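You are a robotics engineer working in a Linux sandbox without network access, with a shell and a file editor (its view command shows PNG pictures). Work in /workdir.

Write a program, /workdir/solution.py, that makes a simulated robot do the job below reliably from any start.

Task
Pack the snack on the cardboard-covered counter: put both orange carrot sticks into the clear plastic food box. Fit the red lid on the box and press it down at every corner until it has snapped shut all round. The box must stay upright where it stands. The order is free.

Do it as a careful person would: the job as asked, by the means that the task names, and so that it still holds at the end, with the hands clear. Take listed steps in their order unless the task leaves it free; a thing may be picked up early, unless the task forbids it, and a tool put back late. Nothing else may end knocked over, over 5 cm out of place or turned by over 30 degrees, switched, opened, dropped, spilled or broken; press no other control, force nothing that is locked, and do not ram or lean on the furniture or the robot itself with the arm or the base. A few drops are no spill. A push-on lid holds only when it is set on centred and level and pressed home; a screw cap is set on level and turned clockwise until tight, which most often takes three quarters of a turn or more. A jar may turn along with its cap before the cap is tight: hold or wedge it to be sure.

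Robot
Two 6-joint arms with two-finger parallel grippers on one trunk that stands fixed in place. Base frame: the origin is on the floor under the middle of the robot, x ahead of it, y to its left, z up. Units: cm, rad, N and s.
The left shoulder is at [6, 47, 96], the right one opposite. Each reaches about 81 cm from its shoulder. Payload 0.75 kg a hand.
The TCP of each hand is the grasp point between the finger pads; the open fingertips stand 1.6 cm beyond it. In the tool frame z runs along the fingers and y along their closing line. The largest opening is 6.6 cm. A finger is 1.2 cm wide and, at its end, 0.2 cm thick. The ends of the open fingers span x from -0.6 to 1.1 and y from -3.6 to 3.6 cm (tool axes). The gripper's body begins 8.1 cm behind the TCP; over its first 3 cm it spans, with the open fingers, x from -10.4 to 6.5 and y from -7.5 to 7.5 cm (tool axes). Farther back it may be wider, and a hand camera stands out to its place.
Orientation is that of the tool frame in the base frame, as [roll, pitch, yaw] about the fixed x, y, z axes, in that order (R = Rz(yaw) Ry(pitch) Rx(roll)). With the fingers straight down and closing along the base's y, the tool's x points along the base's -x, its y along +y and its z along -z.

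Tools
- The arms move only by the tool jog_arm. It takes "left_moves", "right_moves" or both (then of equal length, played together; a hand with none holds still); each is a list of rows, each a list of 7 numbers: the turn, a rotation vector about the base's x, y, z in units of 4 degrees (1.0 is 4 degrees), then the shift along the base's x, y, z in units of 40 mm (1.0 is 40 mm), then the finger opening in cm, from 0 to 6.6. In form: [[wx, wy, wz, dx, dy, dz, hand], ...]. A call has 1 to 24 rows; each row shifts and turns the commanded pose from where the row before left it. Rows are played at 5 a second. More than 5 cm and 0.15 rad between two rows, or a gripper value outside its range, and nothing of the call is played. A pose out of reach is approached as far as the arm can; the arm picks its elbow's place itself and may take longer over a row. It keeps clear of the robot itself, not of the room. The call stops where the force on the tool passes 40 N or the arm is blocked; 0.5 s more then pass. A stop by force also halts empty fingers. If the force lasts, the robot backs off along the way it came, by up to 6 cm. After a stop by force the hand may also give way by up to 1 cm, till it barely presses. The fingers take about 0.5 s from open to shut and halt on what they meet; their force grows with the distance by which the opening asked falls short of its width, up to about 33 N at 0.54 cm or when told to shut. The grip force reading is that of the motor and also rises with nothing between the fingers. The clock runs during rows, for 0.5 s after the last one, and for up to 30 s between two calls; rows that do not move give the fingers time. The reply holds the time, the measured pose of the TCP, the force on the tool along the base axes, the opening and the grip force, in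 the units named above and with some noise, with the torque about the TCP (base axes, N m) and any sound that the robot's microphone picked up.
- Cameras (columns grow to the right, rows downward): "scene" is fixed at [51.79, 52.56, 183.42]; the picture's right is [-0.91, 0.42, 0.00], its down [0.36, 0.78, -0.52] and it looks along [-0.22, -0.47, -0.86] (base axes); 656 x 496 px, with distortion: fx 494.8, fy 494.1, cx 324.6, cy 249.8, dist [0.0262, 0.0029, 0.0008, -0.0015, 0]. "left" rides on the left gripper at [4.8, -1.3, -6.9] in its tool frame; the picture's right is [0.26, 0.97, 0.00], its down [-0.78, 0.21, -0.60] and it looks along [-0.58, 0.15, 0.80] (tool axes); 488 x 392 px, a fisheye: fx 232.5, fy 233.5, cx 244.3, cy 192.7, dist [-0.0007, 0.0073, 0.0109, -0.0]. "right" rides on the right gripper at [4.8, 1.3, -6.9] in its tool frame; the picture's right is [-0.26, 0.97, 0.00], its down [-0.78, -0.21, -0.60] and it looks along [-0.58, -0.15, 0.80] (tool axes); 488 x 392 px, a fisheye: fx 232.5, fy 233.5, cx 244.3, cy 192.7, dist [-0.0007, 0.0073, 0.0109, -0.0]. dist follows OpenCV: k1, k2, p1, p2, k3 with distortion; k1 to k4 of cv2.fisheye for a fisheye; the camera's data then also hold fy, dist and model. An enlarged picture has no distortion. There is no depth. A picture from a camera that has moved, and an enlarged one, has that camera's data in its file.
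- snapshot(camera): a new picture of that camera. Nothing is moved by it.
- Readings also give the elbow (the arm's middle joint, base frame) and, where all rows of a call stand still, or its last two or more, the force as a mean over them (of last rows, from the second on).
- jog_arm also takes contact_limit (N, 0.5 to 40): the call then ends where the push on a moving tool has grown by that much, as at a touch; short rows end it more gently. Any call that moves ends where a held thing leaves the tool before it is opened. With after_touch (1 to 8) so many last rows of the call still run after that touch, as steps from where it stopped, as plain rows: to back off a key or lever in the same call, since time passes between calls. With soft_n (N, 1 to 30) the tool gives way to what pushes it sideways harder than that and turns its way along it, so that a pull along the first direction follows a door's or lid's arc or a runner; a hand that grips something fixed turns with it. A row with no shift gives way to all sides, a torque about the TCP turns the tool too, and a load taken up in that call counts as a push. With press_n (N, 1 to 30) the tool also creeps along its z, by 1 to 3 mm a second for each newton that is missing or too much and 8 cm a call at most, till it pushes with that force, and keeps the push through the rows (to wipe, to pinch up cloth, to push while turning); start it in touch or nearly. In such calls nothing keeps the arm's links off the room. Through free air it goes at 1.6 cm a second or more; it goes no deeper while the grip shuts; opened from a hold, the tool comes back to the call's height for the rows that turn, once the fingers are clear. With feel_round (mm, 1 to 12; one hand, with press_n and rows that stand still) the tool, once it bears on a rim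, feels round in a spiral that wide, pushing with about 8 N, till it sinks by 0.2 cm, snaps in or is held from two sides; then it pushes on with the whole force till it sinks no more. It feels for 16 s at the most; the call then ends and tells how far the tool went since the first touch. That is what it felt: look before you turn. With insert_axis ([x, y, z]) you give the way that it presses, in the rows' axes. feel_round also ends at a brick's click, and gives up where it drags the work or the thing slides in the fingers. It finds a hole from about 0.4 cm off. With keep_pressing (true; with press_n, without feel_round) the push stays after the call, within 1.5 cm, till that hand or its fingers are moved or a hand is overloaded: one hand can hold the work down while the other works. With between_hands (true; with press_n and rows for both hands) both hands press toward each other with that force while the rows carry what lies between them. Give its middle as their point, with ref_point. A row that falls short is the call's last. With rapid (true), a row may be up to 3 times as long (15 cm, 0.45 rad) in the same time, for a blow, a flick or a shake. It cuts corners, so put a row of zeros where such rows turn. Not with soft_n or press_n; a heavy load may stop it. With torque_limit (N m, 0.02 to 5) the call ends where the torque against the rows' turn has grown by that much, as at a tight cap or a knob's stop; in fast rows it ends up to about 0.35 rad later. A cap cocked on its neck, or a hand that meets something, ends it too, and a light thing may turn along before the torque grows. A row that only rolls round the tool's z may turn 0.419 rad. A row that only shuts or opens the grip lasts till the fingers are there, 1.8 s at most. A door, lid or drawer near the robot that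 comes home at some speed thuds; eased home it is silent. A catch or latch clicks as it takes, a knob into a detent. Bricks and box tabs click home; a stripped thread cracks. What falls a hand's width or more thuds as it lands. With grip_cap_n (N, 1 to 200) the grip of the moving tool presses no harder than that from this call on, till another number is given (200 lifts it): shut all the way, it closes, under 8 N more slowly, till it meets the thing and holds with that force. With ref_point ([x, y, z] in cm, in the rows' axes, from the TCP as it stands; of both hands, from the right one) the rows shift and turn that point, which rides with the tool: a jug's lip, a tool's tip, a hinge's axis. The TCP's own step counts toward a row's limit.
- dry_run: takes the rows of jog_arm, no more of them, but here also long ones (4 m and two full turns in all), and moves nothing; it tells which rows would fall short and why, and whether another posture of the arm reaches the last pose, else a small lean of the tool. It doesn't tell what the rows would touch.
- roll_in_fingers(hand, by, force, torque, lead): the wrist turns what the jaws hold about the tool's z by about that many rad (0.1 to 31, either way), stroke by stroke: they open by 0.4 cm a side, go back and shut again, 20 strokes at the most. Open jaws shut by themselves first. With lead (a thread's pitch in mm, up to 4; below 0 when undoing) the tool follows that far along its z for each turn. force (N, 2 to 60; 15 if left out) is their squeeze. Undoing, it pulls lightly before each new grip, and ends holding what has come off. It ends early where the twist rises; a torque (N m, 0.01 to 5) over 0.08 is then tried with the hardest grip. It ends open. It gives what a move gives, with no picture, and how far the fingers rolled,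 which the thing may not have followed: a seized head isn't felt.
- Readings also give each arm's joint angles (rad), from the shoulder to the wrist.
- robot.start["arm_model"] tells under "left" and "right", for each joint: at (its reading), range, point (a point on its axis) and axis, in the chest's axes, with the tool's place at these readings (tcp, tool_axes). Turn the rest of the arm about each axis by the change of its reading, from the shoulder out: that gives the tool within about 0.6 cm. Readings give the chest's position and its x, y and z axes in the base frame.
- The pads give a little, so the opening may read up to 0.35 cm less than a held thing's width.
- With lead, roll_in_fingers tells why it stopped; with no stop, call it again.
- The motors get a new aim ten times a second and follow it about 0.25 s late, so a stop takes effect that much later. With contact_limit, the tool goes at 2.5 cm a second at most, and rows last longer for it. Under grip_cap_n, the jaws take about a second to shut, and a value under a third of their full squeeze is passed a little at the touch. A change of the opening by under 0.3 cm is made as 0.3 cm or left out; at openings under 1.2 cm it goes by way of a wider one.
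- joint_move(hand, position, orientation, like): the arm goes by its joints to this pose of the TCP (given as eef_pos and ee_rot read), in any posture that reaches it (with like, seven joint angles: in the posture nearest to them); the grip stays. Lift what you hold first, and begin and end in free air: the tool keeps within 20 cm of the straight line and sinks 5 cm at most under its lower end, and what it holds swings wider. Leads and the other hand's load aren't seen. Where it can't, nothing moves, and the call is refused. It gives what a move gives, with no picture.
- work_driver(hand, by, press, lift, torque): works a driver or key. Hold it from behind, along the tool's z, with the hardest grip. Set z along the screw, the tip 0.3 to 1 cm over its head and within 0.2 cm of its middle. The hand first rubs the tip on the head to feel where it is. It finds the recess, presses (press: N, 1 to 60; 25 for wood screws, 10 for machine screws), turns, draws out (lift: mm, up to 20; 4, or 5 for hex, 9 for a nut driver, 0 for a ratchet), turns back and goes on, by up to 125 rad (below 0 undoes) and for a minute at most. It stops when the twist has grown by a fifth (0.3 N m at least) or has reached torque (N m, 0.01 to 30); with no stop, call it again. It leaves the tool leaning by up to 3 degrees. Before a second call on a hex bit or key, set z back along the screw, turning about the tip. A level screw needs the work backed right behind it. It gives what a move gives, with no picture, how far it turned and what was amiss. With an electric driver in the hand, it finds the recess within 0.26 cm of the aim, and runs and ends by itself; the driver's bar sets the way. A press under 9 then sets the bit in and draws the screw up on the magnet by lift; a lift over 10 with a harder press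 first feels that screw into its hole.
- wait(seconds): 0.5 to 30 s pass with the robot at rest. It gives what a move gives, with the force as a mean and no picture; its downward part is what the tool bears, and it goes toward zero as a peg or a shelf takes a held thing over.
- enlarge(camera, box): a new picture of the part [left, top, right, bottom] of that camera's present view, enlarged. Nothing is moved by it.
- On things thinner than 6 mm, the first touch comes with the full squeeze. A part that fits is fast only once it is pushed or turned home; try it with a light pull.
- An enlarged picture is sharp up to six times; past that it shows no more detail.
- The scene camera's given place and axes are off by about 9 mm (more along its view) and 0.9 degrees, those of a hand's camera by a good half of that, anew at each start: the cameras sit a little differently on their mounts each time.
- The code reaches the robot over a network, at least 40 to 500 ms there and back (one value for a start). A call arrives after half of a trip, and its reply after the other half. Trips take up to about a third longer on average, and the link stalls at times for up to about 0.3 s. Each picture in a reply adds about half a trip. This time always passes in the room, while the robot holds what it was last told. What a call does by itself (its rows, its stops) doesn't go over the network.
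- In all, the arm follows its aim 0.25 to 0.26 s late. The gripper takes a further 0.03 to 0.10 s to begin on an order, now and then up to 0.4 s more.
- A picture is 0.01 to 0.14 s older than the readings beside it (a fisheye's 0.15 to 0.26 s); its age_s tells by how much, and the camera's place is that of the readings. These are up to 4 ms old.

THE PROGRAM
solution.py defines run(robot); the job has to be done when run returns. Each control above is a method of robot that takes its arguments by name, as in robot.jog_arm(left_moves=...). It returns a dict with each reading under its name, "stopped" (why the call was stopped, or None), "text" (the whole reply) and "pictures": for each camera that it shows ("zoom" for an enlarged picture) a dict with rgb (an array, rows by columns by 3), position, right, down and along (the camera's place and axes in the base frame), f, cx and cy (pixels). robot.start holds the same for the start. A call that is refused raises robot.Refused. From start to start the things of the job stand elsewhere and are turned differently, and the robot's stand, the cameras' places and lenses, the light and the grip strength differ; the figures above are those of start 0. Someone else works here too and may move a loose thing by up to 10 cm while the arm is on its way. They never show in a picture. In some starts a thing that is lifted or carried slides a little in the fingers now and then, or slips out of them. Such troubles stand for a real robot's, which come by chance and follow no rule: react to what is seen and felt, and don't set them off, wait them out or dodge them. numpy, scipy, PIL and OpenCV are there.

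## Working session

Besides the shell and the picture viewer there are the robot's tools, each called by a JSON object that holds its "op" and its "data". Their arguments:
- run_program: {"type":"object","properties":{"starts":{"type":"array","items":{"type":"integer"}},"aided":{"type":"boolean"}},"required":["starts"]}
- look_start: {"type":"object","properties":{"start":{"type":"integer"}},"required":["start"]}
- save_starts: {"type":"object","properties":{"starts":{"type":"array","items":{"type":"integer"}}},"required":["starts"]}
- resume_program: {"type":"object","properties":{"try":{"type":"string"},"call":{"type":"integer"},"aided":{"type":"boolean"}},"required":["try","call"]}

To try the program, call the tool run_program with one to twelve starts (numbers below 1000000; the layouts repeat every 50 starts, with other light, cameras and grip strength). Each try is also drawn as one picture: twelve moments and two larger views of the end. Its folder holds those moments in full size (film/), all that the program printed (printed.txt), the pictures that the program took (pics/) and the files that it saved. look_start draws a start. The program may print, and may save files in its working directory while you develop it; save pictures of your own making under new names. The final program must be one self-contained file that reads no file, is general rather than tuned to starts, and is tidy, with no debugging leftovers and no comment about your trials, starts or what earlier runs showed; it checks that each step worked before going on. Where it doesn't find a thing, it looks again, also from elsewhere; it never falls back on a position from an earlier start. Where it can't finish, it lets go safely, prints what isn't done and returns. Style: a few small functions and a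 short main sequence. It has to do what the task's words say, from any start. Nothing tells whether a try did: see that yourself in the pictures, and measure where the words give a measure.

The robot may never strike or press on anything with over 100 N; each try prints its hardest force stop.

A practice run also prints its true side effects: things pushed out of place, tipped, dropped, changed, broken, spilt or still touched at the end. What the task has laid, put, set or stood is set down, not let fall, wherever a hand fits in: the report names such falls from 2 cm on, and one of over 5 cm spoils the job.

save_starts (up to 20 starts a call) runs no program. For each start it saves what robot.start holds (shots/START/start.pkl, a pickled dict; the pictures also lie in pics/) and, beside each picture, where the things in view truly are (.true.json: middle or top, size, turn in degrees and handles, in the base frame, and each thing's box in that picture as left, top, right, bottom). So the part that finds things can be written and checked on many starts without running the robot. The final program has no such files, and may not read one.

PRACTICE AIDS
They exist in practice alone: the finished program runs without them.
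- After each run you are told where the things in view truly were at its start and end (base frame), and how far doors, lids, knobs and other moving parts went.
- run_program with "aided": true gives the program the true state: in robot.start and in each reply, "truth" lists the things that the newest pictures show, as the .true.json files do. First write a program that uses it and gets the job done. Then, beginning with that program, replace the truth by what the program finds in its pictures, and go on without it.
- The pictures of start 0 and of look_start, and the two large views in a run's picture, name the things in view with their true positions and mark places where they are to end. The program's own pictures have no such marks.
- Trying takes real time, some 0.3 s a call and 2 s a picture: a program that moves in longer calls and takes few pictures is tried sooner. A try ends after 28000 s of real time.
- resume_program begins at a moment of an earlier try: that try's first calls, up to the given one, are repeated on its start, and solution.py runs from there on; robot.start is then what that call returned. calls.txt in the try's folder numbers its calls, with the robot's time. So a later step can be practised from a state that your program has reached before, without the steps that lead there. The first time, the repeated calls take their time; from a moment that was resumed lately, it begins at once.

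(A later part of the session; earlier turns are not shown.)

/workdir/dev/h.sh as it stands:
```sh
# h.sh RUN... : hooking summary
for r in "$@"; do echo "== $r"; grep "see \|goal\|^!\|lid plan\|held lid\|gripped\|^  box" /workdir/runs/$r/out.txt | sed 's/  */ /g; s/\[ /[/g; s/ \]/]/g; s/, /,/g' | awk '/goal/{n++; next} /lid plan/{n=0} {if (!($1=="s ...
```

{"op": "run_program", "data": {"starts": [106,114,122,109,111,117,120,123,125,126], "aided": true}}

```text
start 106: the program ran to its end; ended at 381 s after 208 calls; force stops 0; side effects: none; picture: runs/043_start106/film.png
truly, at the start (base frame, cm): carrot stick middle [27.0, 29.1, 92.0], turned 86.0 degrees; food box middle [41.2, 7.4, 94.5], turned 105.0 degrees; carrot stick middle [31.9, 39.5, 92.0], turned 66.0 degrees; countertop sample middle [38.0, -58.5, 94.5], turned -90.0 degrees; countertop sample middle [38.0, -58.6, 92.5], turned -92.0 degrees; inner right hinge screw middle [54.7, 28.4, 94.6], slid to 0.0 (shut 0.0, open 1.2); countertop sample middle [38.1, -71.1, 94.5], turned -90.0 degrees; outer right hinge screw middle [54.7, 23.6, 94.6], slid to 0.0 (shut 0.0, open 1.2); countertop sample middle [38.1, -71.2, 92.5], turned -87.0 degrees; right door hinge middle [56.8, 26.0, 93.8], slid to -0.0 (shut 0.0, open 0.8); battery pack middle [51.9, 11.0, 94.1], turned -90.0 degrees; lid middle [31.0, -17.0, 93.3], turned -90.0 degrees; quartz offcut middle [62.0, -49.0, 92.5], turned -87.0 degrees; left door hinge middle [56.8, 52.0, 93.8], slid to -0.0 (shut 0.0, open 0.8); hinged cabinet door middle [64.0, 39.0, 92.4], turned -90.0 degrees; countertop sample middle [38.1, -83.3, 94.5], turned -92.0 degrees
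truly, at the end (base frame, cm): carrot stick middle [40.3, 7.5, 93.5], turned 105.0 degrees; food box middle [40.9, 7.4, 94.5], turned 105.0 degrees; carrot stick middle [40.3, 7.6, 92.4], turned -77.0 degrees; countertop sample middle [38.0, -58.5, 94.5], turned -90.0 degrees; countertop sample middle [38.0, -58.6, 92.5], turned -92.0 degrees; countertop sample middle [38.1, -71.1, 94.5], turned -90.0 degrees; countertop sample middle [38.1, -71.2, 92.5], turned -87.0 degrees; inner right hinge screw middle [54.7, 28.4, 94.6], slid to 0.0 (shut 0.0, open 1.2)
truly, parts that move: inner right hinge screw slides from 0 (shut) to 12 (open) mm: 0 at the start, 0 to 0 on the way, 0 at the end; outer right hinge screw slides from 0 (shut) to 12 (open) mm: 0 at the start, 0 to 0 on the way, 0 at the end; right door hinge slides from 0 (shut) to 8 (open) mm: -0 at the start, -0 to -0 on the way, -0 at the end; left door hinge slides from 0 (shut) to 8 (open) mm: -0 at the start, -0 to -0 on the way, -0 at the end; cordless driver trigger slides from 0 (shut) to 8 (open) mm: -0 at the start, -0 to -0 on the way, -0 at the end; driver bit turns from 0 (shut) to 360 (open) degrees: -0 at the start, -0 to -0 on the way, -0 at the end; inner left hinge screw slides from 0 (shut) to 12 (open) mm: 0 at the start, 0 to 0 on the way, 0 at the end; distance meter clear button slides from 0 (shut) to 3 (open) mm: -0 at the start, -0 to -0 on the way, -0 at the end
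! sticks seen 0.00 0 26.7
! sticks seen 0.93 1 107.2
! sticks seen 1.20 2 183.7
! end 208 380.6

start 114: the program ran to its end; ended at 853 s after 494 calls; force stops 0; side effects: none; picture: runs/043_start114/film.png
truly, at the start (base frame, cm): carrot stick middle [45.1, 25.3, 92.0], turned -71.0 degrees; food box middle [35.4, 0.8, 94.5], turned -156.0 degrees; carrot stick middle [36.4, 17.3, 92.0], turned 171.0 degrees; countertop sample middle [38.0, -58.5, 94.5], turned -90.0 degrees; countertop sample middle [38.0, -58.6, 92.5], turned -92.0 degrees; battery pack middle [51.9, 11.0, 94.1], turned -90.0 degrees; countertop sample middle [38.1, -71.1, 94.5], turned -90.0 degrees; countertop sample middle [38.1, -71.2, 92.5], turned -87.0 degrees; right door hinge middle [56.8, 26.0, 93.8], slid to -0.0 (shut 0.0, open 0.8); lid middle [31.0, -17.0, 93.3], turned -90.0 degrees; quartz offcut middle [62.0, -49.0, 92.5], turned -87.0 degrees; cordless driver trigger middle [63.1, 8.2, 94.1], slid to -0.0 (shut 0.0, open 0.8); cordless driver middle [62.2, 9.3, 94.1], turned -90.0 degrees; countertop sample middle [38.1, -83.3, 94.5], turned -92.0 degrees; countertop sample middle [38.0, -83.2, 92.5], turned -90.0 degrees
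truly, at the end (base frame, cm): carrot stick middle [34.6, 2.7, 92.4], turned 43.0 degrees; food box middle [34.4, 2.2, 94.5], turned -137.0 degrees; countertop sample middle [38.0, -58.5, 94.5], turned -90.0 degrees; countertop sample middle [38.0, -58.6, 92.5], turned -92.0 degrees; countertop sample middle [38.1, -71.1, 94.5], turned -90.0 degrees; countertop sample middle [38.1, -71.2, 92.5], turned -87.0 degrees; left door hinge middle [56.8, 52.0, 93.8], slid to -0.0 (shut 0.0, open 0.8)
truly, parts that move: right door hinge slides from 0 (shut) to 8 (open) mm: -0 at the start, -0 to -0 on the way, -0 at the end; cordless driver trigger slides from 0 (shut) to 8 (open) mm: -0 at the start, -0 to -0 on the way, -0 at the end; left door hinge slides from 0 (shut) to 8 (open) mm: -0 at the start, -0 to -0 on the way, -0 at the end; driver bit turns from 0 (shut) to 360 (open) degrees: -0 at the start, -0 to -0 on the way, -0 at the end; driver direction switch turns from 0 (shut) to 50 (open) degrees: 0 at the start, 0 to 0 on the way, 0 at the end; outer right hinge screw slides from 0 (shut) to 12 (open) mm: 0 at the start, 0 to 0 on the way, 0 at the end; inner right hinge screw slides from 0 (shut) to 12 (open) mm: 0 at the start, 0 to 0 on the way, 0 at the end; inner left hinge screw slides from 0 (shut) to 12 (open) mm: 0 at the start, 0 to 0 on the way, 0 at the end
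! sticks seen 0.00 0 27.1
! sticks seen 0.82 1 109.5
! sticks seen 1.09 2 184.0
! the lid has caught on the box 150 272.5
! the right arm was stopped: stopped in row 4 (right hand): the held thing left the tool; the commanded pose is now the measured one 195 365.3
! rubbed [ 0.54 -0.73  1.8   5.4   4.19  1.17] true [-0.14  0.42  2.1 ] -8 tilt 8 [(35.5, 1.8, 94.5, -135.0, 0)]
! rubbed [0.16 0.1  2.21 6.89 4.2  1.29] true [-0.21  0.35  2.1 ] -8 tilt 8 [(34.8, 1.8, 94.5, -135.0, 0)]
! rubbed [-0.1   0.59  2.18  6.78  4.22  1.31] true [-0.21  0.35  2.1 ] -8 tilt 8 [(34.3, 2.1, 94.5, -135.0, 0)]
! rubbed [-0.6   1.33  2.16  6.37  4.48  1.56] true [-0.14  0.28  2.1 ] -7 tilt 8 [(33.5, 2.4, 94.5, -135.0, 0)]
! the lid does not sit level on the box 303 535.1
! the lid did not sit right 324 573.2
! the right arm was stopped: stopped in row 4 (right hand): the held thing left the tool; the commanded pose is now the measured one 366 654.0
! end 494 852.7

start 122: the program ran to its end; ended at 555 s after 270 calls; force stops 1, the hardest at 40 N; side effects: none; picture: runs/043_start122/film.png
truly, at the start (base frame, cm): carrot stick middle [54.7, 32.1, 92.0], turned 29.0 degrees; food box middle [43.9, -2.2, 94.5], turned 45.0 degrees; carrot stick middle [51.0, 10.6, 92.0], turned -20.0 degrees; lid middle [41.0, -22.0, 93.3], turned -90.0 degrees; battery pack middle [61.9, 6.0, 94.1], turned -90.0 degrees; outer right hinge screw middle [64.7, 18.6, 94.6], slid to 0.0 (shut 0.0, open 1.2); inner right hinge screw middle [64.7, 23.4, 94.6], slid to 0.0 (shut 0.0, open 1.2); right door hinge middle [66.8, 21.0, 93.8], slid to -0.0 (shut 0.0, open 0.8)
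truly, at the end (base frame, cm): carrot stick middle [46.1, -1.9, 93.5], turned -130.0 degrees; food box middle [43.9, -1.4, 94.5], turned 47.0 degrees; carrot stick middle [45.2, -3.4, 92.4], turned -135.0 degrees; countertop sample middle [48.0, -63.5, 94.5], turned -90.0 degrees; countertop sample middle [47.9, -63.6, 92.5], turned -93.0 degrees
truly, parts that move: outer right hinge screw slides from 0 (shut) to 12 (open) mm: 0 at the start, 0 to 0 on the way, 0 at the end; inner right hinge screw slides from 0 (shut) to 12 (open) mm: 0 at the start, 0 to 0 on the way, 0 at the end; right door hinge slides from 0 (shut) to 8 (open) mm: -0 at the start, -0 to -0 on the way, -0 at the end; cordless driver trigger slides from 0 (shut) to 8 (open) mm: -0 at the start, -0 to -0 on the way, -0 at the end; driver bit turns from 0 (shut) to 360 (open) degrees: -0 at the start, -0 to -0 on the way, -0 at the end; driver direction switch turns from 0 (shut) to 50 (open) degrees: 0 at the start, 0 to 0 on the way, 0 at the end; left door hinge slides from 0 (shut) to 8 (open) mm: -0 at the start, -0 to -0 on the way, -0 at the end; inner left hinge screw slides from 0 (shut) to 12 (open) mm: 0 at the start, 0 to 0 on the way, 0 at the end
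! sticks seen 0.00 0 20.8
! sticks seen 0.79 1 122.9
! sticks seen 1.15 2 225.0
! the lid is not held properly 142 271.3
! the right arm was stopped: stopped in row 3 (right hand): the held thing left the tool; the commanded pose is now the measured one
! the right arm was stopped: stopped in row 4 (right hand): the force on the tool passed its limit at 40 N (the readings are from after the stop) (hand on the other arm); the commanded pose is now the measured one 179 344.1
! the right arm was stopped: stopped in row 8 (right hand): the held thing left the tool; the commanded pose is now the measured one 227 434.5
! the right arm finds no way to turn the lid over 237 462.5
! the right arm finds no way to turn the lid over 245 482.7
! the right arm finds no way to turn the lid over 253 505.1
! the right arm finds no way to turn the lid over 261 527.9
! the right arm finds no way to turn the lid over 269 550.0
! Not done: the carrot sticks are in the box, but the lid is not shut.
! end 270 554.8

start 109: the program ran to its end; ended at 648 s after 356 calls; force stops 0; side effects: none; picture: runs/043_start109/film.png
truly, at the start (base frame, cm): carrot stick middle [45.3, 17.6, 92.0], turned -89.0 degrees; food box middle [37.8, 2.3, 94.5], turned 20.0 degrees; carrot stick middle [36.6, 16.6, 92.0], turned -152.0 degrees; lid middle [36.0, -22.0, 93.3], turned -90.0 degrees; outer right hinge screw middle [59.7, 18.6, 94.6], slid to 0.0 (shut 0.0, open 1.2); inner right hinge screw middle [59.7, 23.4, 94.6], slid to 0.0 (shut 0.0, open 1.2); battery pack middle [56.9, 6.0, 94.1], turned -90.0 degrees; right door hinge middle [61.8, 21.0, 93.8], slid to -0.0 (shut 0.0, open 0.8); inner left hinge screw middle [59.7, 44.6, 94.6], slid to 0.0 (shut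 0.0, open 1.2)
truly, at the end (base frame, cm): carrot stick middle [40.4, 4.7, 92.4], turned 20.0 degrees; food box middle [39.6, 4.7, 94.5], turned 19.0 degrees; carrot stick middle [39.7, 6.0, 92.5], turned -160.0 degrees; countertop sample middle [43.0, -63.5, 94.5], turned -90.0 degrees; countertop sample middle [43.0, -63.6, 92.5], turned -92.0 degrees; countertop sample middle [43.1, -76.1, 94.5], turned -90.0 degrees; outer left hinge screw middle [59.7, 49.4, 94.6], slid to 0.0 (shut 0.0, open 1.2); countertop sample middle [43.1, -76.2, 92.5], turned -87.0 degrees; inner left hinge screw middle [59.7, 44.6, 94.6], slid to 0.0 (shut 0.0, open 1.2)
truly, parts that move: outer right hinge screw slides from 0 (shut) to 12 (open) mm: 0 at the start, 0 to 0 on the way, 0 at the end; inner right hinge screw slides from 0 (shut) to 12 (open) mm: 0 at the start, 0 to 0 on the way, 0 at the end; right door hinge slides from 0 (shut) to 8 (open) mm: -0 at the start, -0 to -0 on the way, -0 at the end; inner left hinge screw slides from 0 (shut) to 12 (open) mm: 0 at the start, 0 to 0 on the way, 0 at the end; outer left hinge screw slides from 0 (shut) to 12 (open) mm: 0 at the start, 0 to 0 on the way, 0 at the end; cordless driver trigger slides from 0 (shut) to 8 (open) mm: -0 at the start, -0 to -0 on the way, -0 at the end; driver bit turns from 0 (shut) to 360 (open) degrees: -0 at the start, -0 to -0 on the way, -0 at the end; driver direction switch turns from 0 (shut) to 50 (open) degrees: 0 at the start, 0 to 0 on the way, 0 at the end
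! sticks seen 0.00 0 23.2
! sticks seen 0.85 1 110.1
! sticks seen 1.81 2 191.5
! rubbed [ 0.75 -0.32  1.71  7.02 -1.05  0.79] true [-0.   -1.17  1.3 ] 0 tilt 11 [(38.3, 3.2, 94.5, 20.0, 0)]
! rubbed [ 0.86  0.29  1.7   6.49 -1.08  1.44] true [ 0.01 -0.85  1.3 ] 0 tilt 10 [(38.4, 3.5, 94.5, 20.0, 0)]
! rubbed [ 1.3   1.23  1.64  6.41 -0.71  0.89] true [-0.05 -0.73  1.3 ] 0 tilt 10 [(38.5, 4.4, 94.5, 20.0, 0)]
! rubbed [ 1.73  1.96  1.59  6.15 -0.77  0.76] true [ 0.04 -0.76  1.3 ] 0 tilt 10 [(38.6, 5.2, 94.5, 20.0, 0)]
! the lid does not sit level on the box 205 378.5
! the lid did not sit right 227 421.6
! end 356 648.0

start 111: the program ran to its end; ended at 372 s after 221 calls; force stops 0; side effects: none; picture: runs/043_start111/film.png
truly, at the start (base frame, cm): carrot stick middle [44.3, 31.7, 92.0], turned 17.0 degrees; food box middle [40.2, -0.8, 94.5], turned 89.0 degrees; carrot stick middle [43.8, 24.2, 92.0], turned 40.0 degrees; countertop sample middle [43.0, -63.5, 94.5], turned -90.0 degrees; countertop sample middle [43.0, -63.6, 92.5], turned -92.0 degrees; lid middle [36.0, -22.0, 93.3], turned -90.0 degrees; outer right hinge screw middle [59.7, 18.6, 94.6], slid to 0.0 (shut 0.0, open 1.2); battery pack middle [56.9, 6.0, 94.1], turned -90.0 degrees; inner right hinge screw middle [59.7, 23.4, 94.6], slid to 0.0 (shut 0.0, open 1.2); right door hinge middle [61.8, 21.0, 93.8], slid to -0.0 (shut 0.0, open 0.8); countertop sample middle [43.1, -76.1, 94.5], turned -90.0 degrees; countertop sample middle [43.1, -76.2, 92.5], turned -87.0 degrees; quartz offcut middle [67.0, -54.0, 92.5], turned -87.0 degrees; inner left hinge screw middle [59.7, 44.6, 94.6], slid to 0.0 (shut 0.0, open 1.2)
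truly, at the end (base frame, cm): carrot stick middle [40.3, -0.2, 92.4], turned 87.0 degrees; food box middle [39.7, -0.4, 94.5], turned 90.0 degrees; carrot stick middle [38.9, -0.3, 92.5], turned -93.0 degrees; countertop sample middle [43.0, -63.5, 94.5], turned -90.0 degrees; countertop sample middle [43.0, -63.6, 92.5], turned -92.0 degrees; countertop sample middle [43.1, -76.1, 94.5], turned -90.0 degrees; countertop sample middle [43.1, -76.2, 92.5], turned -87.0 degrees
truly, parts that move: outer right hinge screw slides from 0 (shut) to 12 (open) mm: 0 at the start, 0 to 0 on the way, 0 at the end; inner right hinge screw slides from 0 (shut) to 12 (open) mm: 0 at the start, 0 to 0 on the way, 0 at the end; right door hinge slides from 0 (shut) to 8 (open) mm: -0 at the start, -0 to -0 on the way, -0 at the end; inner left hinge screw slides from 0 (shut) to 12 (open) mm: 0 at the start, 0 to 0 on the way, 0 at the end; outer left hinge screw slides from 0 (shut) to 12 (open) mm: 0 at the start, 0 to 0 on the way, 0 at the end; cordless driver trigger slides from 0 (shut) to 8 (open) mm: -0 at the start, -0 to -0 on the way, -0 at the end; driver bit turns from 0 (shut) to 360 (open) degrees: -0 at the start, -0 to -0 on the way, -0 at the end; left door hinge slides from 0 (shut) to 8 (open) mm: -0 at the start, -0 to -0 on the way, -0 at the end
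! sticks seen 0.00 0 19.7
! sticks seen 0.79 1 107.5
! sticks seen 1.76 2 202.2
! end 221 371.9

start 117: the program ran to its end; ended at 670 s after 302 calls; force stops 0; side effects: food box was pushed out of place; picture: runs/043_start117/film.png
truly, at the start (base frame, cm): carrot stick middle [42.3, 24.1, 92.0], turned -54.0 degrees; food box middle [41.6, 6.5, 94.5], turned 96.0 degrees; carrot stick middle [30.2, 16.5, 92.0], turned -93.0 degrees; countertop sample middle [38.0, -58.5, 94.5], turned -90.0 degrees; countertop sample middle [38.0, -58.6, 92.5], turned -92.0 degrees; battery pack middle [51.9, 11.0, 94.1], turned -90.0 degrees; outer right hinge screw middle [54.7, 23.6, 94.6], slid to 0.0 (shut 0.0, open 1.2); countertop sample middle [38.1, -71.1, 94.5], turned -90.0 degrees; countertop sample middle [38.1, -71.2, 92.5], turned -87.0 degrees; right door hinge middle [56.8, 26.0, 93.8], slid to -0.0 (shut 0.0, open 0.8); lid middle [31.0, -17.0, 93.3], turned -90.0 degrees; quartz offcut middle [62.0, -49.0, 92.5], turned -87.0 degrees; cordless driver trigger middle [63.1, 8.2, 94.1], slid to -0.0 (shut 0.0, open 0.8); cordless driver middle [62.2, 9.3, 94.1], turned -90.0 degrees; countertop sample middle [38.1, -83.3, 94.5], turned -92.0 degrees; countertop sample middle [38.0, -83.2, 92.5], turned -90.0 degrees
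truly, at the end (base frame, cm): carrot stick middle [34.8, 5.6, 92.4], turned -86.0 degrees; food box middle [35.5, 5.7, 94.5], turned 94.0 degrees; carrot stick middle [32.7, 5.6, 92.5], turned -86.0 degrees; countertop sample middle [38.0, -58.5, 94.5], turned -90.0 degrees; countertop sample middle [38.0, -58.6, 92.5], turned -92.0 degrees; countertop sample middle [38.1, -71.1, 94.5], turned -90.0 degrees; countertop sample middle [38.1, -71.2, 92.5], turned -87.0 degrees; inner left hinge screw middle [54.7, 49.6, 94.6], slid to 0.0 (shut 0.0, open 1.2); left door hinge middle [56.8, 52.0, 93.8], slid to -0.0 (shut 0.0, open 0.8)
truly, parts that move: outer right hinge screw slides from 0 (shut) to 12 (open) mm: 0 at the start, 0 to 0 on the way, 0 at the end; right door hinge slides from 0 (shut) to 8 (open) mm: -0 at the start, -0 to -0 on the way, -0 at the end; cordless driver trigger slides from 0 (shut) to 8 (open) mm: -0 at the start, -0 to -0 on the way, -0 at the end; driver bit turns from 0 (shut) to 360 (open) degrees: -0 at the start, -0 to -0 on the way, -0 at the end; inner right hinge screw slides from 0 (shut) to 12 (open) mm: 0 at the start, 0 to 0 on the way, 0 at the end; inner left hinge screw slides from 0 (shut) to 12 (open) mm: 0 at the start, 0 to 0 on the way, 0 at the end; left door hinge slides from 0 (shut) to 8 (open) mm: -0 at the start, -0 to -0 on the way, -0 at the end; outer left hinge screw slides from 0 (shut) to 12 (open) mm: 0 at the start, 0 to 0 on the way, 0 at the end
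! sticks seen 0.00 0 25.2
! sticks seen 0.95 1 102.7
! sticks seen 1.06 2 175.7
! rubbed [ -0.42  -3.06   1.48 -10.23   0.08   0.09] true [-0.07 -0.8   1.3 ] 0 tilt 10 [(37.3, 6.6, 94.5, 95.0, 0)]
! rubbed [ -0.16  -3.73   1.49 -10.07   0.11  -0.11] true [-0.06 -0.7   1.3 ] 0 tilt 10 [(36.7, 6.3, 94.5, 95.0, 0)]
! rubbed [ 0.06 -4.52  1.5  -9.8   0.13 -0.41] true [-0.05 -0.6   1.4 ] 0 tilt 10 [(36.1, 6.0, 94.5, 95.0, 0)]
! rubbed [  0.19  -5.12   1.51 -10.01  -0.01  -0.97] true [ 0.06 -0.61  1.4 ] 0 tilt 10 [(35.5, 5.7, 94.5, 94.0, 0)]
! the lid does not sit level on the box 197 345.4
! the left camera does not find the box
! the left camera does not find the box 210 386.5
! the left camera does not find the box
! the right camera does not find the box 225 430.0
! the left camera does not find the box
! the right camera does not find the box 240 473.2
! the left camera does not find the box
! the right camera does not find the box 255 520.2
! the left camera does not find the box
! the right camera does not find the box 270 566.6
! the left camera does not find the box
! the right camera does not find the box 285 610.3
! the left camera does not find the box
! the right camera does not find the box 300 654.9
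! Not done: the carrot sticks are in the box, but the lid is not shut.
! end 302 669.5

start 120: the program ran to its end; ended at 592 s after 369 calls; force stops 0; side effects: food box was pushed out of place; picture: runs/043_start120/film.png
truly, at the start (base frame, cm): carrot stick middle [46.9, 25.9, 92.0], turned -146.0 degrees; food box middle [45.3, 4.3, 94.5], turned -123.0 degrees; carrot stick middle [37.6, 23.6, 92.0], turned -72.0 degrees; countertop sample middle [43.0, -63.5, 94.5], turned -90.0 degrees; countertop sample middle [43.0, -63.6, 92.5], turned -92.0 degrees; lid middle [36.0, -22.0, 93.3], turned -90.0 degrees; outer right hinge screw middle [59.7, 18.6, 94.6], slid to 0.0 (shut 0.0, open 1.2); inner right hinge screw middle [59.7, 23.4, 94.6], slid to 0.0 (shut 0.0, open 1.2); battery pack middle [56.9, 6.0, 94.1], turned -90.0 degrees; right door hinge middle [61.8, 21.0, 93.8], slid to -0.0 (shut 0.0, open 0.8); countertop sample middle [43.1, -76.1, 94.5], turned -90.0 degrees; countertop sample middle [43.1, -76.2, 92.5], turned -87.0 degrees; quartz offcut middle [67.0, -54.0, 92.5], turned -87.0 degrees
truly, at the end (base frame, cm): carrot stick middle [38.0, 8.0, 92.4], turned -110.0 degrees; food box middle [39.8, 8.1, 94.5], turned -110.0 degrees; carrot stick middle [37.2, 9.1, 92.5], turned -110.0 degrees; countertop sample middle [43.0, -63.5, 94.5], turned -90.0 degrees; countertop sample middle [43.0, -63.6, 92.5], turned -92.0 degrees; countertop sample middle [43.1, -76.1, 94.5], turned -90.0 degrees; countertop sample middle [43.1, -76.2, 92.5], turned -87.0 degrees
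truly, parts that move: outer right hinge screw slides from 0 (shut) to 12 (open) mm: 0 at the start, 0 to 0 on the way, 0 at the end; inner right hinge screw slides from 0 (shut) to 12 (open) mm: 0 at the start, 0 to 0 on the way, 0 at the end; right door hinge slides from 0 (shut) to 8 (open) mm: -0 at the start, -0 to -0 on the way, -0 at the end; cordless driver trigger slides from 0 (shut) to 8 (open) mm: -0 at the start, -0 to -0 on the way, -0 at the end; driver bit turns from 0 (shut) to 360 (open) degrees: -0 at the start, -0 to -0 on the way, -0 at the end; driver direction switch turns from 0 (shut) to 50 (open) degrees: 0 at the start, 0 to 0 on the way, 0 at the end; inner left hinge screw slides from 0 (shut) to 12 (open) mm: 0 at the start, 0 to 0 on the way, 0 at the end; outer left hinge screw slides from 0 (shut) to 12 (open) mm: 0 at the start, 0 to 0 on the way, 0 at the end
! sticks seen 0.00 0 25.9
! sticks seen 1.08 1 103.1
! sticks seen 1.66 2 178.0
! rubbed [ -0.06  -3.5    1.49 -10.7   -0.02  11.17] true [0.06 1.3  1.3 ] -1 tilt 11 [(40.3, 7.2, 94.5, -110.0, 0)]
! rubbed [ -0.1   -3.51   1.48 -10.68  -0.07  11.13] true [-0.03  1.26  1.3 ] -1 tilt 11 [(40.3, 7.2, 94.5, -110.0, 0)]
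! rubbed [ -0.09  -3.61   1.48 -10.45   0.09  11.74] true [-0.    1.17  1.3 ] 0 tilt 11 [(40.3, 7.3, 94.5, -110.0, 0)]
! rubbed [ -0.01  -4.16   1.49 -10.27   0.06  12.05] true [0.03 1.08 1.3 ] 0 tilt 11 [(39.9, 7.5, 94.5, -110.0, 0)]
! the lid does not sit level on the box 207 339.5
! the lid did not sit right 233 378.4
! end 369 592.4

start 123: the program ran to its end; ended at 359 s after 204 calls; force stops 0; side effects: none; picture: runs/043_start123/film.png
truly, at the start (base frame, cm): carrot stick middle [38.4, 26.2, 92.0], turned -125.0 degrees; food box middle [36.9, 4.5, 94.5], turned -42.0 degrees; carrot stick middle [29.3, 17.3, 92.0], turned 17.0 degrees; lid middle [31.0, -22.0, 93.3], turned -90.0 degrees; outer right hinge screw middle [54.7, 18.6, 94.6], slid to 0.0 (shut 0.0, open 1.2); battery pack middle [51.9, 6.0, 94.1], turned -90.0 degrees; right door hinge middle [56.8, 21.0, 93.8], slid to -0.0 (shut 0.0, open 0.8); cordless driver trigger middle [63.1, 3.2, 94.1], slid to -0.0 (shut 0.0, open 0.8); left door hinge middle [56.8, 47.0, 93.8], slid to -0.0 (shut 0.0, open 0.8); hinged cabinet door middle [64.0, 34.0, 92.4], turned -90.0 degrees
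truly, at the end (base frame, cm): carrot stick middle [36.3, 4.2, 92.4], turned 138.0 degrees; food box middle [36.1, 4.5, 94.5], turned -43.0 degrees; carrot stick middle [36.3, 4.5, 93.5], turned -43.0 degrees; countertop sample middle [38.0, -63.5, 94.5], turned -90.0 degrees; countertop sample middle [38.0, -63.6, 92.5], turned -92.0 degrees; countertop sample middle [38.1, -76.1, 94.5], turned -90.0 degrees; countertop sample middle [38.1, -76.2, 92.5], turned -87.0 degrees
truly, parts that move: outer right hinge screw slides from 0 (shut) to 12 (open) mm: 0 at the start, 0 to 0 on the way, 0 at the end; right door hinge slides from 0 (shut) to 8 (open) mm: -0 at the start, -0 to -0 on the way, -0 at the end; cordless driver trigger slides from 0 (shut) to 8 (open) mm: -0 at the start, -0 to -0 on the way, -0 at the end; left door hinge slides from 0 (shut) to 8 (open) mm: -0 at the start, -0 to -0 on the way, -0 at the end; driver bit turns from 0 (shut) to 360 (open) degrees: -0 at the start, -0 to -0 on the way, -0 at the end; driver direction switch turns from 0 (shut) to 50 (open) degrees: 0 at the start, 0 to 0 on the way, 0 at the end; inner right hinge screw slides from 0 (shut) to 12 (open) mm: 0 at the start, 0 to 0 on the way, 0 at the end; outer left hinge screw slides from 0 (shut) to 12 (open) mm: 0 at the start, 0 to 0 on the way, 0 at the end
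! sticks seen 0.00 0 27.3
! sticks seen 0.68 1 104.5
! sticks seen 0.79 2 173.0
! rubbed [-0.33 -0.86  0.76  0.64 -0.59 -0.52] true [ 0.07 -0.07  0.9 ] -1 tilt 0 [(36.1, 4.5, 94.5, -42.0, 0)]
! end 204 358.5

start 125: the program ran to its end; ended at 573 s after 369 calls; force stops 0; side effects: none; picture: runs/043_start125/film.png
truly, at the start (base frame, cm): carrot stick middle [52.1, 22.2, 92.0], turned -13.0 degrees; food box middle [43.1, 9.7, 94.5], turned -19.0 degrees; carrot stick middle [46.8, 28.6, 92.0], turned -152.0 degrees; countertop sample middle [48.0, -58.5, 94.5], turned -90.0 degrees; countertop sample middle [48.0, -58.6, 92.5], turned -92.0 degrees; countertop sample middle [48.1, -71.1, 94.5], turned -90.0 degrees; countertop sample middle [48.1, -71.2, 92.5], turned -87.0 degrees; lid middle [41.0, -17.0, 93.3], turned -90.0 degrees; battery pack middle [61.9, 11.0, 94.1], turned -90.0 degrees; outer right hinge screw middle [64.7, 23.6, 94.6], slid to 0.0 (shut 0.0, open 1.2); inner right hinge screw middle [64.7, 28.4, 94.6], slid to 0.0 (shut 0.0, open 1.2)
truly, at the end (base frame, cm): carrot stick middle [44.1, 7.6, 92.4], turned -23.0 degrees; food box middle [43.8, 7.8, 94.5], turned -23.0 degrees; carrot stick middle [44.1, 7.5, 93.5], turned 155.0 degrees; countertop sample middle [48.0, -58.5, 94.5], turned -90.0 degrees; countertop sample middle [48.0, -58.6, 92.5], turned -92.0 degrees; countertop sample middle [48.1, -71.1, 94.5], turned -90.0 degrees; countertop sample middle [48.1, -71.2, 92.5], turned -87.0 degrees
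truly, parts that move: outer right hinge screw slides from 0 (shut) to 12 (open) mm: 0 at the start, 0 to 0 on the way, 0 at the end; inner right hinge screw slides from 0 (shut) to 12 (open) mm: 0 at the start, 0 to 0 on the way, 0 at the end; right door hinge slides from 0 (shut) to 8 (open) mm: -0 at the start, -0 to -0 on the way, -0 at the end; cordless driver trigger slides from 0 (shut) to 8 (open) mm: -0 at the start, -0 to -0 on the way, -0 at the end; inner left hinge screw slides from 0 (shut) to 12 (open) mm: 0 at the start, 0 to 0 on the way, 0 at the end; left door hinge slides from 0 (shut) to 8 (open) mm: -0 at the start, -0 to -0 on the way, -0 at the end; driver direction switch turns from 0 (shut) to 50 (open) degrees: 0 at the start, 0 to 0 on the way, 0 at the end; driver bit turns from 0 (shut) to 360 (open) degrees: -0 at the start, -0 to -0 on the way, -0 at the end
! sticks seen 0.00 0 19.4
! sticks seen 0.76 1 89.8
! sticks seen 0.96 2 155.6
! rubbed [ 0.61 -1.31  1.45 -8.86 -1.02 -1.68] true [-0.05  0.41  1.4 ] 0 tilt 9 [(43.3, 8.3, 94.5, -21.0, 0)]
! rubbed [ 0.6  -1.35  1.45 -8.84 -1.04 -1.63] true [-0.05  0.41  1.4 ] 0 tilt 9 [(43.3, 8.3, 94.5, -21.0, 0)]
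! rubbed [ 0.6  -1.4   1.46 -8.83 -1.05 -1.64] true [-0.01  0.32  1.4 ] 0 tilt 9 [(43.3, 8.3, 94.5, -21.0, 0)]
! rubbed [ 0.59 -1.44  1.46 -8.75 -1.02 -1.67] true [0.08 0.35 1.4 ] 0 tilt 9 [(43.2, 8.3, 94.5, -21.0, 0)]
! the lid does not sit level on the box 205 313.5
! the lid did not sit right 228 352.5
! rubbed [ 0.43 -0.6   1.31 -2.11 -3.74 -0.3 ] true [-0.   0.   1.2] 0 tilt 4 [(43.7, 8.0, 94.5, -22.0, 0)]
! rubbed [ 0.54 -0.75  0.99  0.83 -0.88 -0.8 ] true [-0.   0.   0.9] 0 tilt 0 [(43.7, 7.9, 94.5, -22.0, 0)]
! end 369 573.3

start 126: the program ran to its end; ended at 425 s after 229 calls; force stops 0; side effects: none; picture: runs/043_start126/film.png
truly, at the start (base frame, cm): carrot stick middle [36.8, 14.4, 92.0], turned 46.0 degrees; food box middle [44.5, -3.7, 94.5], turned -177.0 degrees; carrot stick middle [39.1, 27.6, 92.0], turned -116.0 degrees; lid middle [36.0, -22.0, 93.3], turned -90.0 degrees; battery pack middle [56.9, 6.0, 94.1], turned -90.0 degrees; outer right hinge screw middle [59.7, 18.6, 94.6], slid to 0.0 (shut 0.0, open 1.2); inner right hinge screw middle [59.7, 23.4, 94.6], slid to 0.0 (shut 0.0, open 1.2); right door hinge middle [61.8, 21.0, 93.8], slid to -0.0 (shut 0.0, open 0.8)
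truly, at the end (base frame, cm): carrot stick middle [45.1, -5.7, 92.4], turned -178.0 degrees; food box middle [45.0, -3.5, 94.5], turned -173.0 degrees; carrot stick middle [45.2, -2.5, 92.5], turned 10.0 degrees; countertop sample middle [43.0, -63.5, 94.5], turned -90.0 degrees; countertop sample middle [43.0, -63.6, 92.5], turned -92.0 degrees; countertop sample middle [43.1, -76.1, 94.5], turned -90.0 degrees
truly, parts that move: outer right hinge screw slides from 0 (shut) to 12 (open) mm: 0 at the start, 0 to 0 on the way, 0 at the end; inner right hinge screw slides from 0 (shut) to 12 (open) mm: 0 at the start, 0 to 0 on the way, 0 at the end; right door hinge slides from 0 (shut) to 8 (open) mm: -0 at the start, -0 to -0 on the way, -0 at the end; cordless driver trigger slides from 0 (shut) to 8 (open) mm: -0 at the start, -0 to -0 on the way, -0 at the end; driver bit turns from 0 (shut) to 360 (open) degrees: -0 at the start, -0 to -0 on the way, -0 at the end; inner left hinge screw slides from 0 (shut) to 12 (open) mm: 0 at the start, 0 to 0 on the way, 0 at the end; left door hinge slides from 0 (shut) to 8 (open) mm: -0 at the start, -0 to -0 on the way, -0 at the end; outer left hinge screw slides from 0 (shut) to 12 (open) mm: 0 at the start, 0 to 0 on the way, 0 at the end
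! sticks seen 0.00 0 26.8
! sticks seen 0.78 1 133.6
! sticks seen 1.44 2 234.0
! end 229 424.5
```

```bash
cd /workdir && sh dev/h.sh 043_start117 043_start120 043_start109 043_start125 | grep -v "does not find"
```

```text
== 043_start117
 ! sticks seen 0.00 0 25.2
  gripped 1.1 93.18 [(41.9,23.7,92.0,-55.0,0),(30.2,16.5,92.0,-93.0,0)]
 ! sticks seen 0.95 1 102.7
  gripped 1.1 93.23 [(41.5,6.4,92.4,-86.0,0),(30.2,16.5,92.1,-93.0,2)]
 ! sticks seen 1.06 2 175.7
  lid plan 0 0 180 [180,180] True
  gripped 1.97 93.78 [(31.1,-17.0,93.4,-90.0,2)]
0  see [-0.03 0.46 6.4 -15.8 9.47 0.55] 0.93 true [0.29 -0.13 6.1] 1 tilt 18 125
  box [-0.01 -0.03 0.01 -0. -0. -0.49] 0.74
3  see [-0.05 0.88 2.83 -10.01 4.89 -0.18] 0.91 true [-0.06 -0.7 2.7] 0 tilt 11 137
4  see [-0.42 0.89 1.89 -10.01 0.03 -0.64] 0.89 true [0.04 -0.71 1.7] -1 tilt 10 140
5  see [-0.46 -0.43 1.68 -9.81 0.14 -0.07] 0.90 true [0.05 -0.61 1.5] 0 tilt 10 143
5  see [-0.46 -2.55 1.44 -10.67 -0.1 -0.21] 0.86 true [0. -1.1 1.3] 0 tilt 11 146
5  see [-0.42 -3.06 1.48 -10.23 0.08 0.09] 0.82 true [-0.07 -0.8 1.3] 0 tilt 10 159
 ! rubbed [-0.42 -3.06 1.48 -10.23 0.08 0.09] true [-0.07 -0.8 1.3] 0 tilt 10 [(37.3,6.6,94.5,95.0,0)]
5  see [-0.16 -3.73 1.49 -10.07 0.11 -0.11] 0.79 true [-0.06 -0.7 1.3] 0 tilt 10 172
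 ! rubbed [-0.16 -3.73 1.49 -10.07 0.11 -0.11] true [-0.06 -0.7 1.3] 0 tilt 10 [(36.7,6.3,94.5,95.0,0)]
5  see [0.06 -4.52 1.5 -9.8 0.13 -0.41] 0.78 true [-0.05 -0.6 1.4] 0 tilt 10 185
 ! rubbed [0.06 -4.52 1.5 -9.8 0.13 -0.41] true [-0.05 -0.6 1.4] 0 tilt 10 [(36.1,6.0,94.5,95.0,0)]
5  see [0.19 -5.12 1.51 -10.01 -0.01 -0.97] 0.72 true [0.06 -0.61 1.4] 0 tilt 10 197
 ! rubbed [0.19 -5.12 1.51 -10.01 -0.01 -0.97] true [0.06 -0.61 1.4] 0 tilt 10 [(35.5,5.7,94.5,94.0,0)]
 ! the lid does not sit level on the box 197 345.4
  lid plan 0 2 180 [180,180] True
  lid plan 0 0 0 [180,180] True
  lid plan 0 0 0 [180,180] True
  lid plan 0 0 0 [180,180] True
  lid plan 0 0 0 [180,180] True
  lid plan 0 0 0 [180,180] True
  lid plan 0 0 0 [180,180] True
 ! Not done: the carrot sticks are in the box,but the lid is not shut.
 ! end 302 669.5
== 043_start120
 ! sticks seen 0.00 0 25.9
  gripped 1.08 93.08 [(46.9,26.0,92.1,-146.0,1),(37.6,23.6,92.0,-72.0,0)]
 ! sticks seen 1.08 1 103.1
  gripped 1.08 93.32 [(44.5,4.1,92.4,-125.0,0),(37.4,23.5,92.1,-72.0,3)]
 ! sticks seen 1.66 2 178.0
  lid plan 28 0 180 [180,180] True
  gripped 1.92 93.69 [(36.2,-22.0,93.5,-90.0,2)]
0  see [1.21 1. 5.68 -15.47 5.86 -0.47] 0.80 true [0.99 0.5 5.7] -2 tilt 16 126
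  box [-0.02 -0.07 0. -0.05 0.01 -0.4] 0.82
3  see [-0.23 0.78 2.95 -9.76 4.78 -0.1] 0.87 true [0.07 0.64 2.7] 0 tilt 11 144
4  see [-0.49 0.92 1.75 -8.48 0.78 1.15] 0.89 true [0.02 0.94 1.4] 0 tilt 8 147
5  see [-0.53 -0.23 1.7 -9.31 1.01 1.17] 0.92 true [0.07 0.86 1.5] 0 tilt 9 150
5  see [0.01 -3.44 1.47 -10.66 -0.07 11.13] 0.89 true [-0.03 1.26 1.3] -1 tilt 11 153
5  see [-0.06 -3.5 1.49 -10.7 -0.02 11.17] 0.88 true [0.06 1.3 1.3] -1 tilt 11 167
 ! rubbed [-0.06 -3.5 1.49 -10.7 -0.02 11.17] true [0.06 1.3 1.3] -1 tilt 11 [(40.3,7.2,94.5,-110.0,0)]
5  see [-0.1 -3.51 1.48 -10.68 -0.07 11.13] 0.86 true [-0.03 1.26 1.3] -1 tilt 11 180
 ! rubbed [-0.1 -3.51 1.48 -10.68 -0.07 11.13] true [-0.03 1.26 1.3] -1 tilt 11 [(40.3,7.2,94.5,-110.0,0)]
5  see [-0.09 -3.61 1.48 -10.45 0.09 11.74] 0.82 true [-0. 1.17 1.3] 0 tilt 11 193
 ! rubbed [-0.09 -3.61 1.48 -10.45 0.09 11.74] true [-0. 1.17 1.3] 0 tilt 11 [(40.3,7.3,94.5,-110.0,0)]
5  see [-0.01 -4.16 1.49 -10.27 0.06 12.05] 0.84 true [0.03 1.08 1.3] 0 tilt 11 207
 ! rubbed [-0.01 -4.16 1.49 -10.27 0.06 12.05] true [0.03 1.08 1.3] 0 tilt 11 [(39.9,7.5,94.5,-110.0,0)]
 ! the lid does not sit level on the box 207 339.5
  lid plan 28 0 180 [180,180] False
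  gripped 1.92 99.94 [(41.4,7.0,98.1,-110.0,12)]
 ! the lid did not sit right 233 378.4
  lid plan 28 0 180 [180,180] True
  gripped 1.96 93.47 [(37.5,-21.9,93.4,-91.0,1)]
0  see [0.88 1.09 5.6 -12.91 6.85 -1.73] 0.96 true [0.63 0.88 5.3] -1 tilt 14 284
  box [-0.01 -0.05 0.01 -0.02 0. -0.26] 0.79
3  see [-0.13 0.73 3.01 -9.91 4.88 -0.1] 0.90 true [0.02 0.54 2.8] 0 tilt 11 297
4  see [-0.39 0.81 1.99 -9.66 0.15 -0.53] 0.90 true [-0.02 0.63 1.8] -1 tilt 10 300
5  see [-0.37 -0.21 1.7 -9.44 -0.1 -0.23] 0.90 true [0.06 0.13 1.5] -1 tilt 9 303
5  see [-0.37 -0.62 1.03 0.12 0.02 0.01] 1.00 true [0. 0. 0.9] 0 tilt 0 306
 ! end 369 592.4
== 043_start109
 ! sticks seen 0.00 0 23.2
  gripped 1.08 93.27 [(45.6,17.6,92.1,-90.0,0),(36.6,16.6,92.0,-152.0,0)]
 ! sticks seen 0.85 1 110.1
  gripped 1.08 93.27 [(38.2,3.4,92.4,20.0,0),(36.7,16.5,92.1,-153.0,0)]
 ! sticks seen 1.81 2 191.5
  lid plan -28 0 0 [0,0] True
  gripped 1.92 93.77 [(35.9,-22.0,93.4,-90.0,1)]
0  see [-1.02 1.45 5.65 -18.41 -6.73 2.53] 0.82 true [-0.93 0.66 5.8] 1 tilt 13 125
  box [0.19 -0.02 0. 0.01 -0.01 -0.] 0.49
3  see [0.17 0.78 3.01 -10.34 -5.35 0.18] 0.80 true [-0.1 -0.28 2.7] 0 tilt 8 141
4  see [0.52 0.66 2.14 -5.64 -0.75 -0.51] 0.88 true [-0.04 -0.41 1.8] 0 tilt 1 144
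5  see [0.58 -0.46 2.13 -4.08 -0.85 -0.39] 0.85 true [0.09 -1.2 1.7] -1 tilt 0 147
5  see [0.54 -0.77 1.76 7.14 -1.27 0.48] 0.93 true [0.06 -1.3 1.3] -1 tilt 11 150
5  see [0.75 -0.32 1.71 7.02 -1.05 0.79] 0.87 true [-0. -1.17 1.3] 0 tilt 11 165
 ! rubbed [0.75 -0.32 1.71 7.02 -1.05 0.79] true [-0. -1.17 1.3] 0 tilt 11 [(38.3,3.2,94.5,20.0,0)]
5  see [0.86 0.29 1.7 6.49 -1.08 1.44] 0.88 true [0.01 -0.85 1.3] 0 tilt 10 178
 ! rubbed [0.86 0.29 1.7 6.49 -1.08 1.44] true [0.01 -0.85 1.3] 0 tilt 10 [(38.4,3.5,94.5,20.0,0)]
5  see [1.3 1.23 1.64 6.41 -0.71 0.89] 0.90 true [-0.05 -0.73 1.3] 0 tilt 10 192
 ! rubbed [1.3 1.23 1.64 6.41 -0.71 0.89] true [-0.05 -0.73 1.3] 0 tilt 10 [(38.5,4.4,94.5,20.0,0)]
5  see [1.73 1.96 1.59 6.15 -0.77 0.76] 0.90 true [0.04 -0.76 1.3] 0 tilt 10 205
 ! rubbed [1.73 1.96 1.59 6.15 -0.77 0.76] true [0.04 -0.76 1.3] 0 tilt 10 [(38.6,5.2,94.5,20.0,0)]
 ! the lid does not sit level on the box 205 378.5
  lid plan -10 0 0 [0,0] True
  gripped 1.93 97.9 [(38.9,4.6,98.2,-160.0,7)]
 ! the lid did not sit right 227 421.6
  lid plan -28 2 0 [0,0] True
  gripped 1.92 93.75 [(35.8,-22.4,93.4,-87.0,0)]
0  see [-0.84 0.88 5.03 -11.7 -4.42 1.07] 0.80 true [-0.77 0.81 5.] 1 tilt 13 271
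  box [0.03 0.02 -0. -0.03 -0.01 -0.02] 0.68
3  see [0.1 0.84 2.99 -9.96 -5.01 0.16] 0.74 true [-0.07 0.98 3.] 0 tilt 12 284
4  see [0.41 0.66 1.96 -10.01 0.14 0.05] 0.83 true [-0.04 0.76 1.9] 0 tilt 11 287
5  see [0.37 -0.29 1.84 -9.27 0.2 0.19] 0.80 true [0.07 0.19 1.8] 0 tilt 10 290
5  see [0.36 -0.65 0.88 0.43 0.04 -0.04] 0.84 true [0.09 -0.03 0.9] 0 tilt 0 293
 ! end 356 648.0
== 043_start125
 ! sticks seen 0.00 0 19.4
  gripped 1.09 93.2 [(52.2,22.5,92.1,-12.0,2),(46.8,28.6,92.0,-152.0,0)]
 ! sticks seen 0.76 1 89.8
  gripped 1.09 93.15 [(43.5,10.4,92.4,-19.0,0),(46.8,28.5,92.1,-151.0,0)]
 ! sticks seen 0.96 2 155.6
  lid plan 0 0 180 [180,180] True
  gripped 1.93 94.3 [(41.2,-17.0,93.4,-90.0,2)]
0  see [-0.4 0.54 6.16 -10.12 -4.42 0.5] 0.91 true [-0.22 0.67 5.8] -1 tilt 11 129
  box [-0.01 0.02 -0. 0.02 -0.03 0.3] 0.68
3  see [0.07 0.89 3.1 -9.86 -4.98 0.2] 0.94 true [-0.09 0.92 3.] -1 tilt 11 140
4  see [0.56 0.84 1.94 -10.08 0.11 0.04] 0.93 true [0.02 0.85 1.8] 0 tilt 10 143
5  see [0.51 -0.35 1.53 -9.37 -0.18 0.15] 0.93 true [0.05 0.44 1.4] 1 tilt 10 146
5  see [0.61 -1.24 1.47 -8.77 -0.94 -1.76] 0.96 true [-0.01 0.32 1.4] 0 tilt 9 149
5  see [0.61 -1.31 1.45 -8.86 -1.02 -1.68] 0.94 true [-0.05 0.41 1.4] 0 tilt 9 164
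 ! rubbed [0.61 -1.31 1.45 -8.86 -1.02 -1.68] true [-0.05 0.41 1.4] 0 tilt 9 [(43.3,8.3,94.5,-21.0,0)]
5  see [0.6 -1.35 1.45 -8.84 -1.04 -1.63] 0.95 true [-0.05 0.41 1.4] 0 tilt 9 177
 ! rubbed [0.6 -1.35 1.45 -8.84 -1.04 -1.63] true [-0.05 0.41 1.4] 0 tilt 9 [(43.3,8.3,94.5,-21.0,0)]
5  see [0.6 -1.4 1.46 -8.83 -1.05 -1.64] 0.94 true [-0.01 0.32 1.4] 0 tilt 9 192
 ! rubbed [0.6 -1.4 1.46 -8.83 -1.05 -1.64] true [-0.01 0.32 1.4] 0 tilt 9 [(43.3,8.3,94.5,-21.0,0)]
5  see [0.59 -1.44 1.46 -8.75 -1.02 -1.67] 0.94 true [0.08 0.35 1.4] 0 tilt 9 205
 ! rubbed [0.59 -1.44 1.46 -8.75 -1.02 -1.67] true [0.08 0.35 1.4] 0 tilt 9 [(43.2,8.3,94.5,-21.0,0)]
 ! the lid does not sit level on the box 205 313.5
  lid plan 0 0 180 [180,180] True
  gripped 1.93 99.35 [(43.5,8.9,98.1,-20.0,9)]
 ! the lid did not sit right 228 352.5
  lid plan 0 0 180 [180,180] True
  gripped 1.93 94.39 [(41.3,-17.6,93.4,-92.0,2)]
0  see [-0.37 0.59 5.87 -11.1 -4.15 0.08] 0.93 true [-0.22 0.56 5.6] 0 tilt 12 271
  box [0.08 -0.01 -0. 0.05 -0.02 0.12] 0.68
3  see [0.19 0.97 2.97 -9.96 -4.82 -0.39] 0.91 true [-0.06 0.95 2.9] 0 tilt 11 284
4  see [0.56 0.82 1.94 -10.07 0.31 0.13] 0.94 true [0.02 0.76 1.7] 1 tilt 11 287
5  see [0.49 -0.29 1.65 -9.68 -0.07 0.06] 0.92 true [0.02 0.22 1.5] 0 tilt 11 290
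5  see [0.4 -0.58 1.31 -2.16 -3.69 -0.42] 0.95 true [-0.04 0.09 1.2] 0 tilt 4 293
5  see [0.43 -0.6 1.31 -2.11 -3.74 -0.3] 0.94 true [-0. 0. 1.2] 0 tilt 4 306
 ! rubbed [0.43 -0.6 1.31 -2.11 -3.74 -0.3] true [-0. 0. 1.2] 0 tilt 4 [(43.7,8.0,94.5,-22.0,0)]
5  see [0.54 -0.75 0.99 0.83 -0.88 -0.8] 0.95 true [-0. 0. 0.9] 0 tilt 0 318
 ! rubbed [0.54 -0.75 0.99 0.83 -0.88 -0.8] true [-0. 0. 0.9] 0 tilt 0 [(43.7,7.9,94.5,-22.0,0)]
 ! end 369 573.3
```

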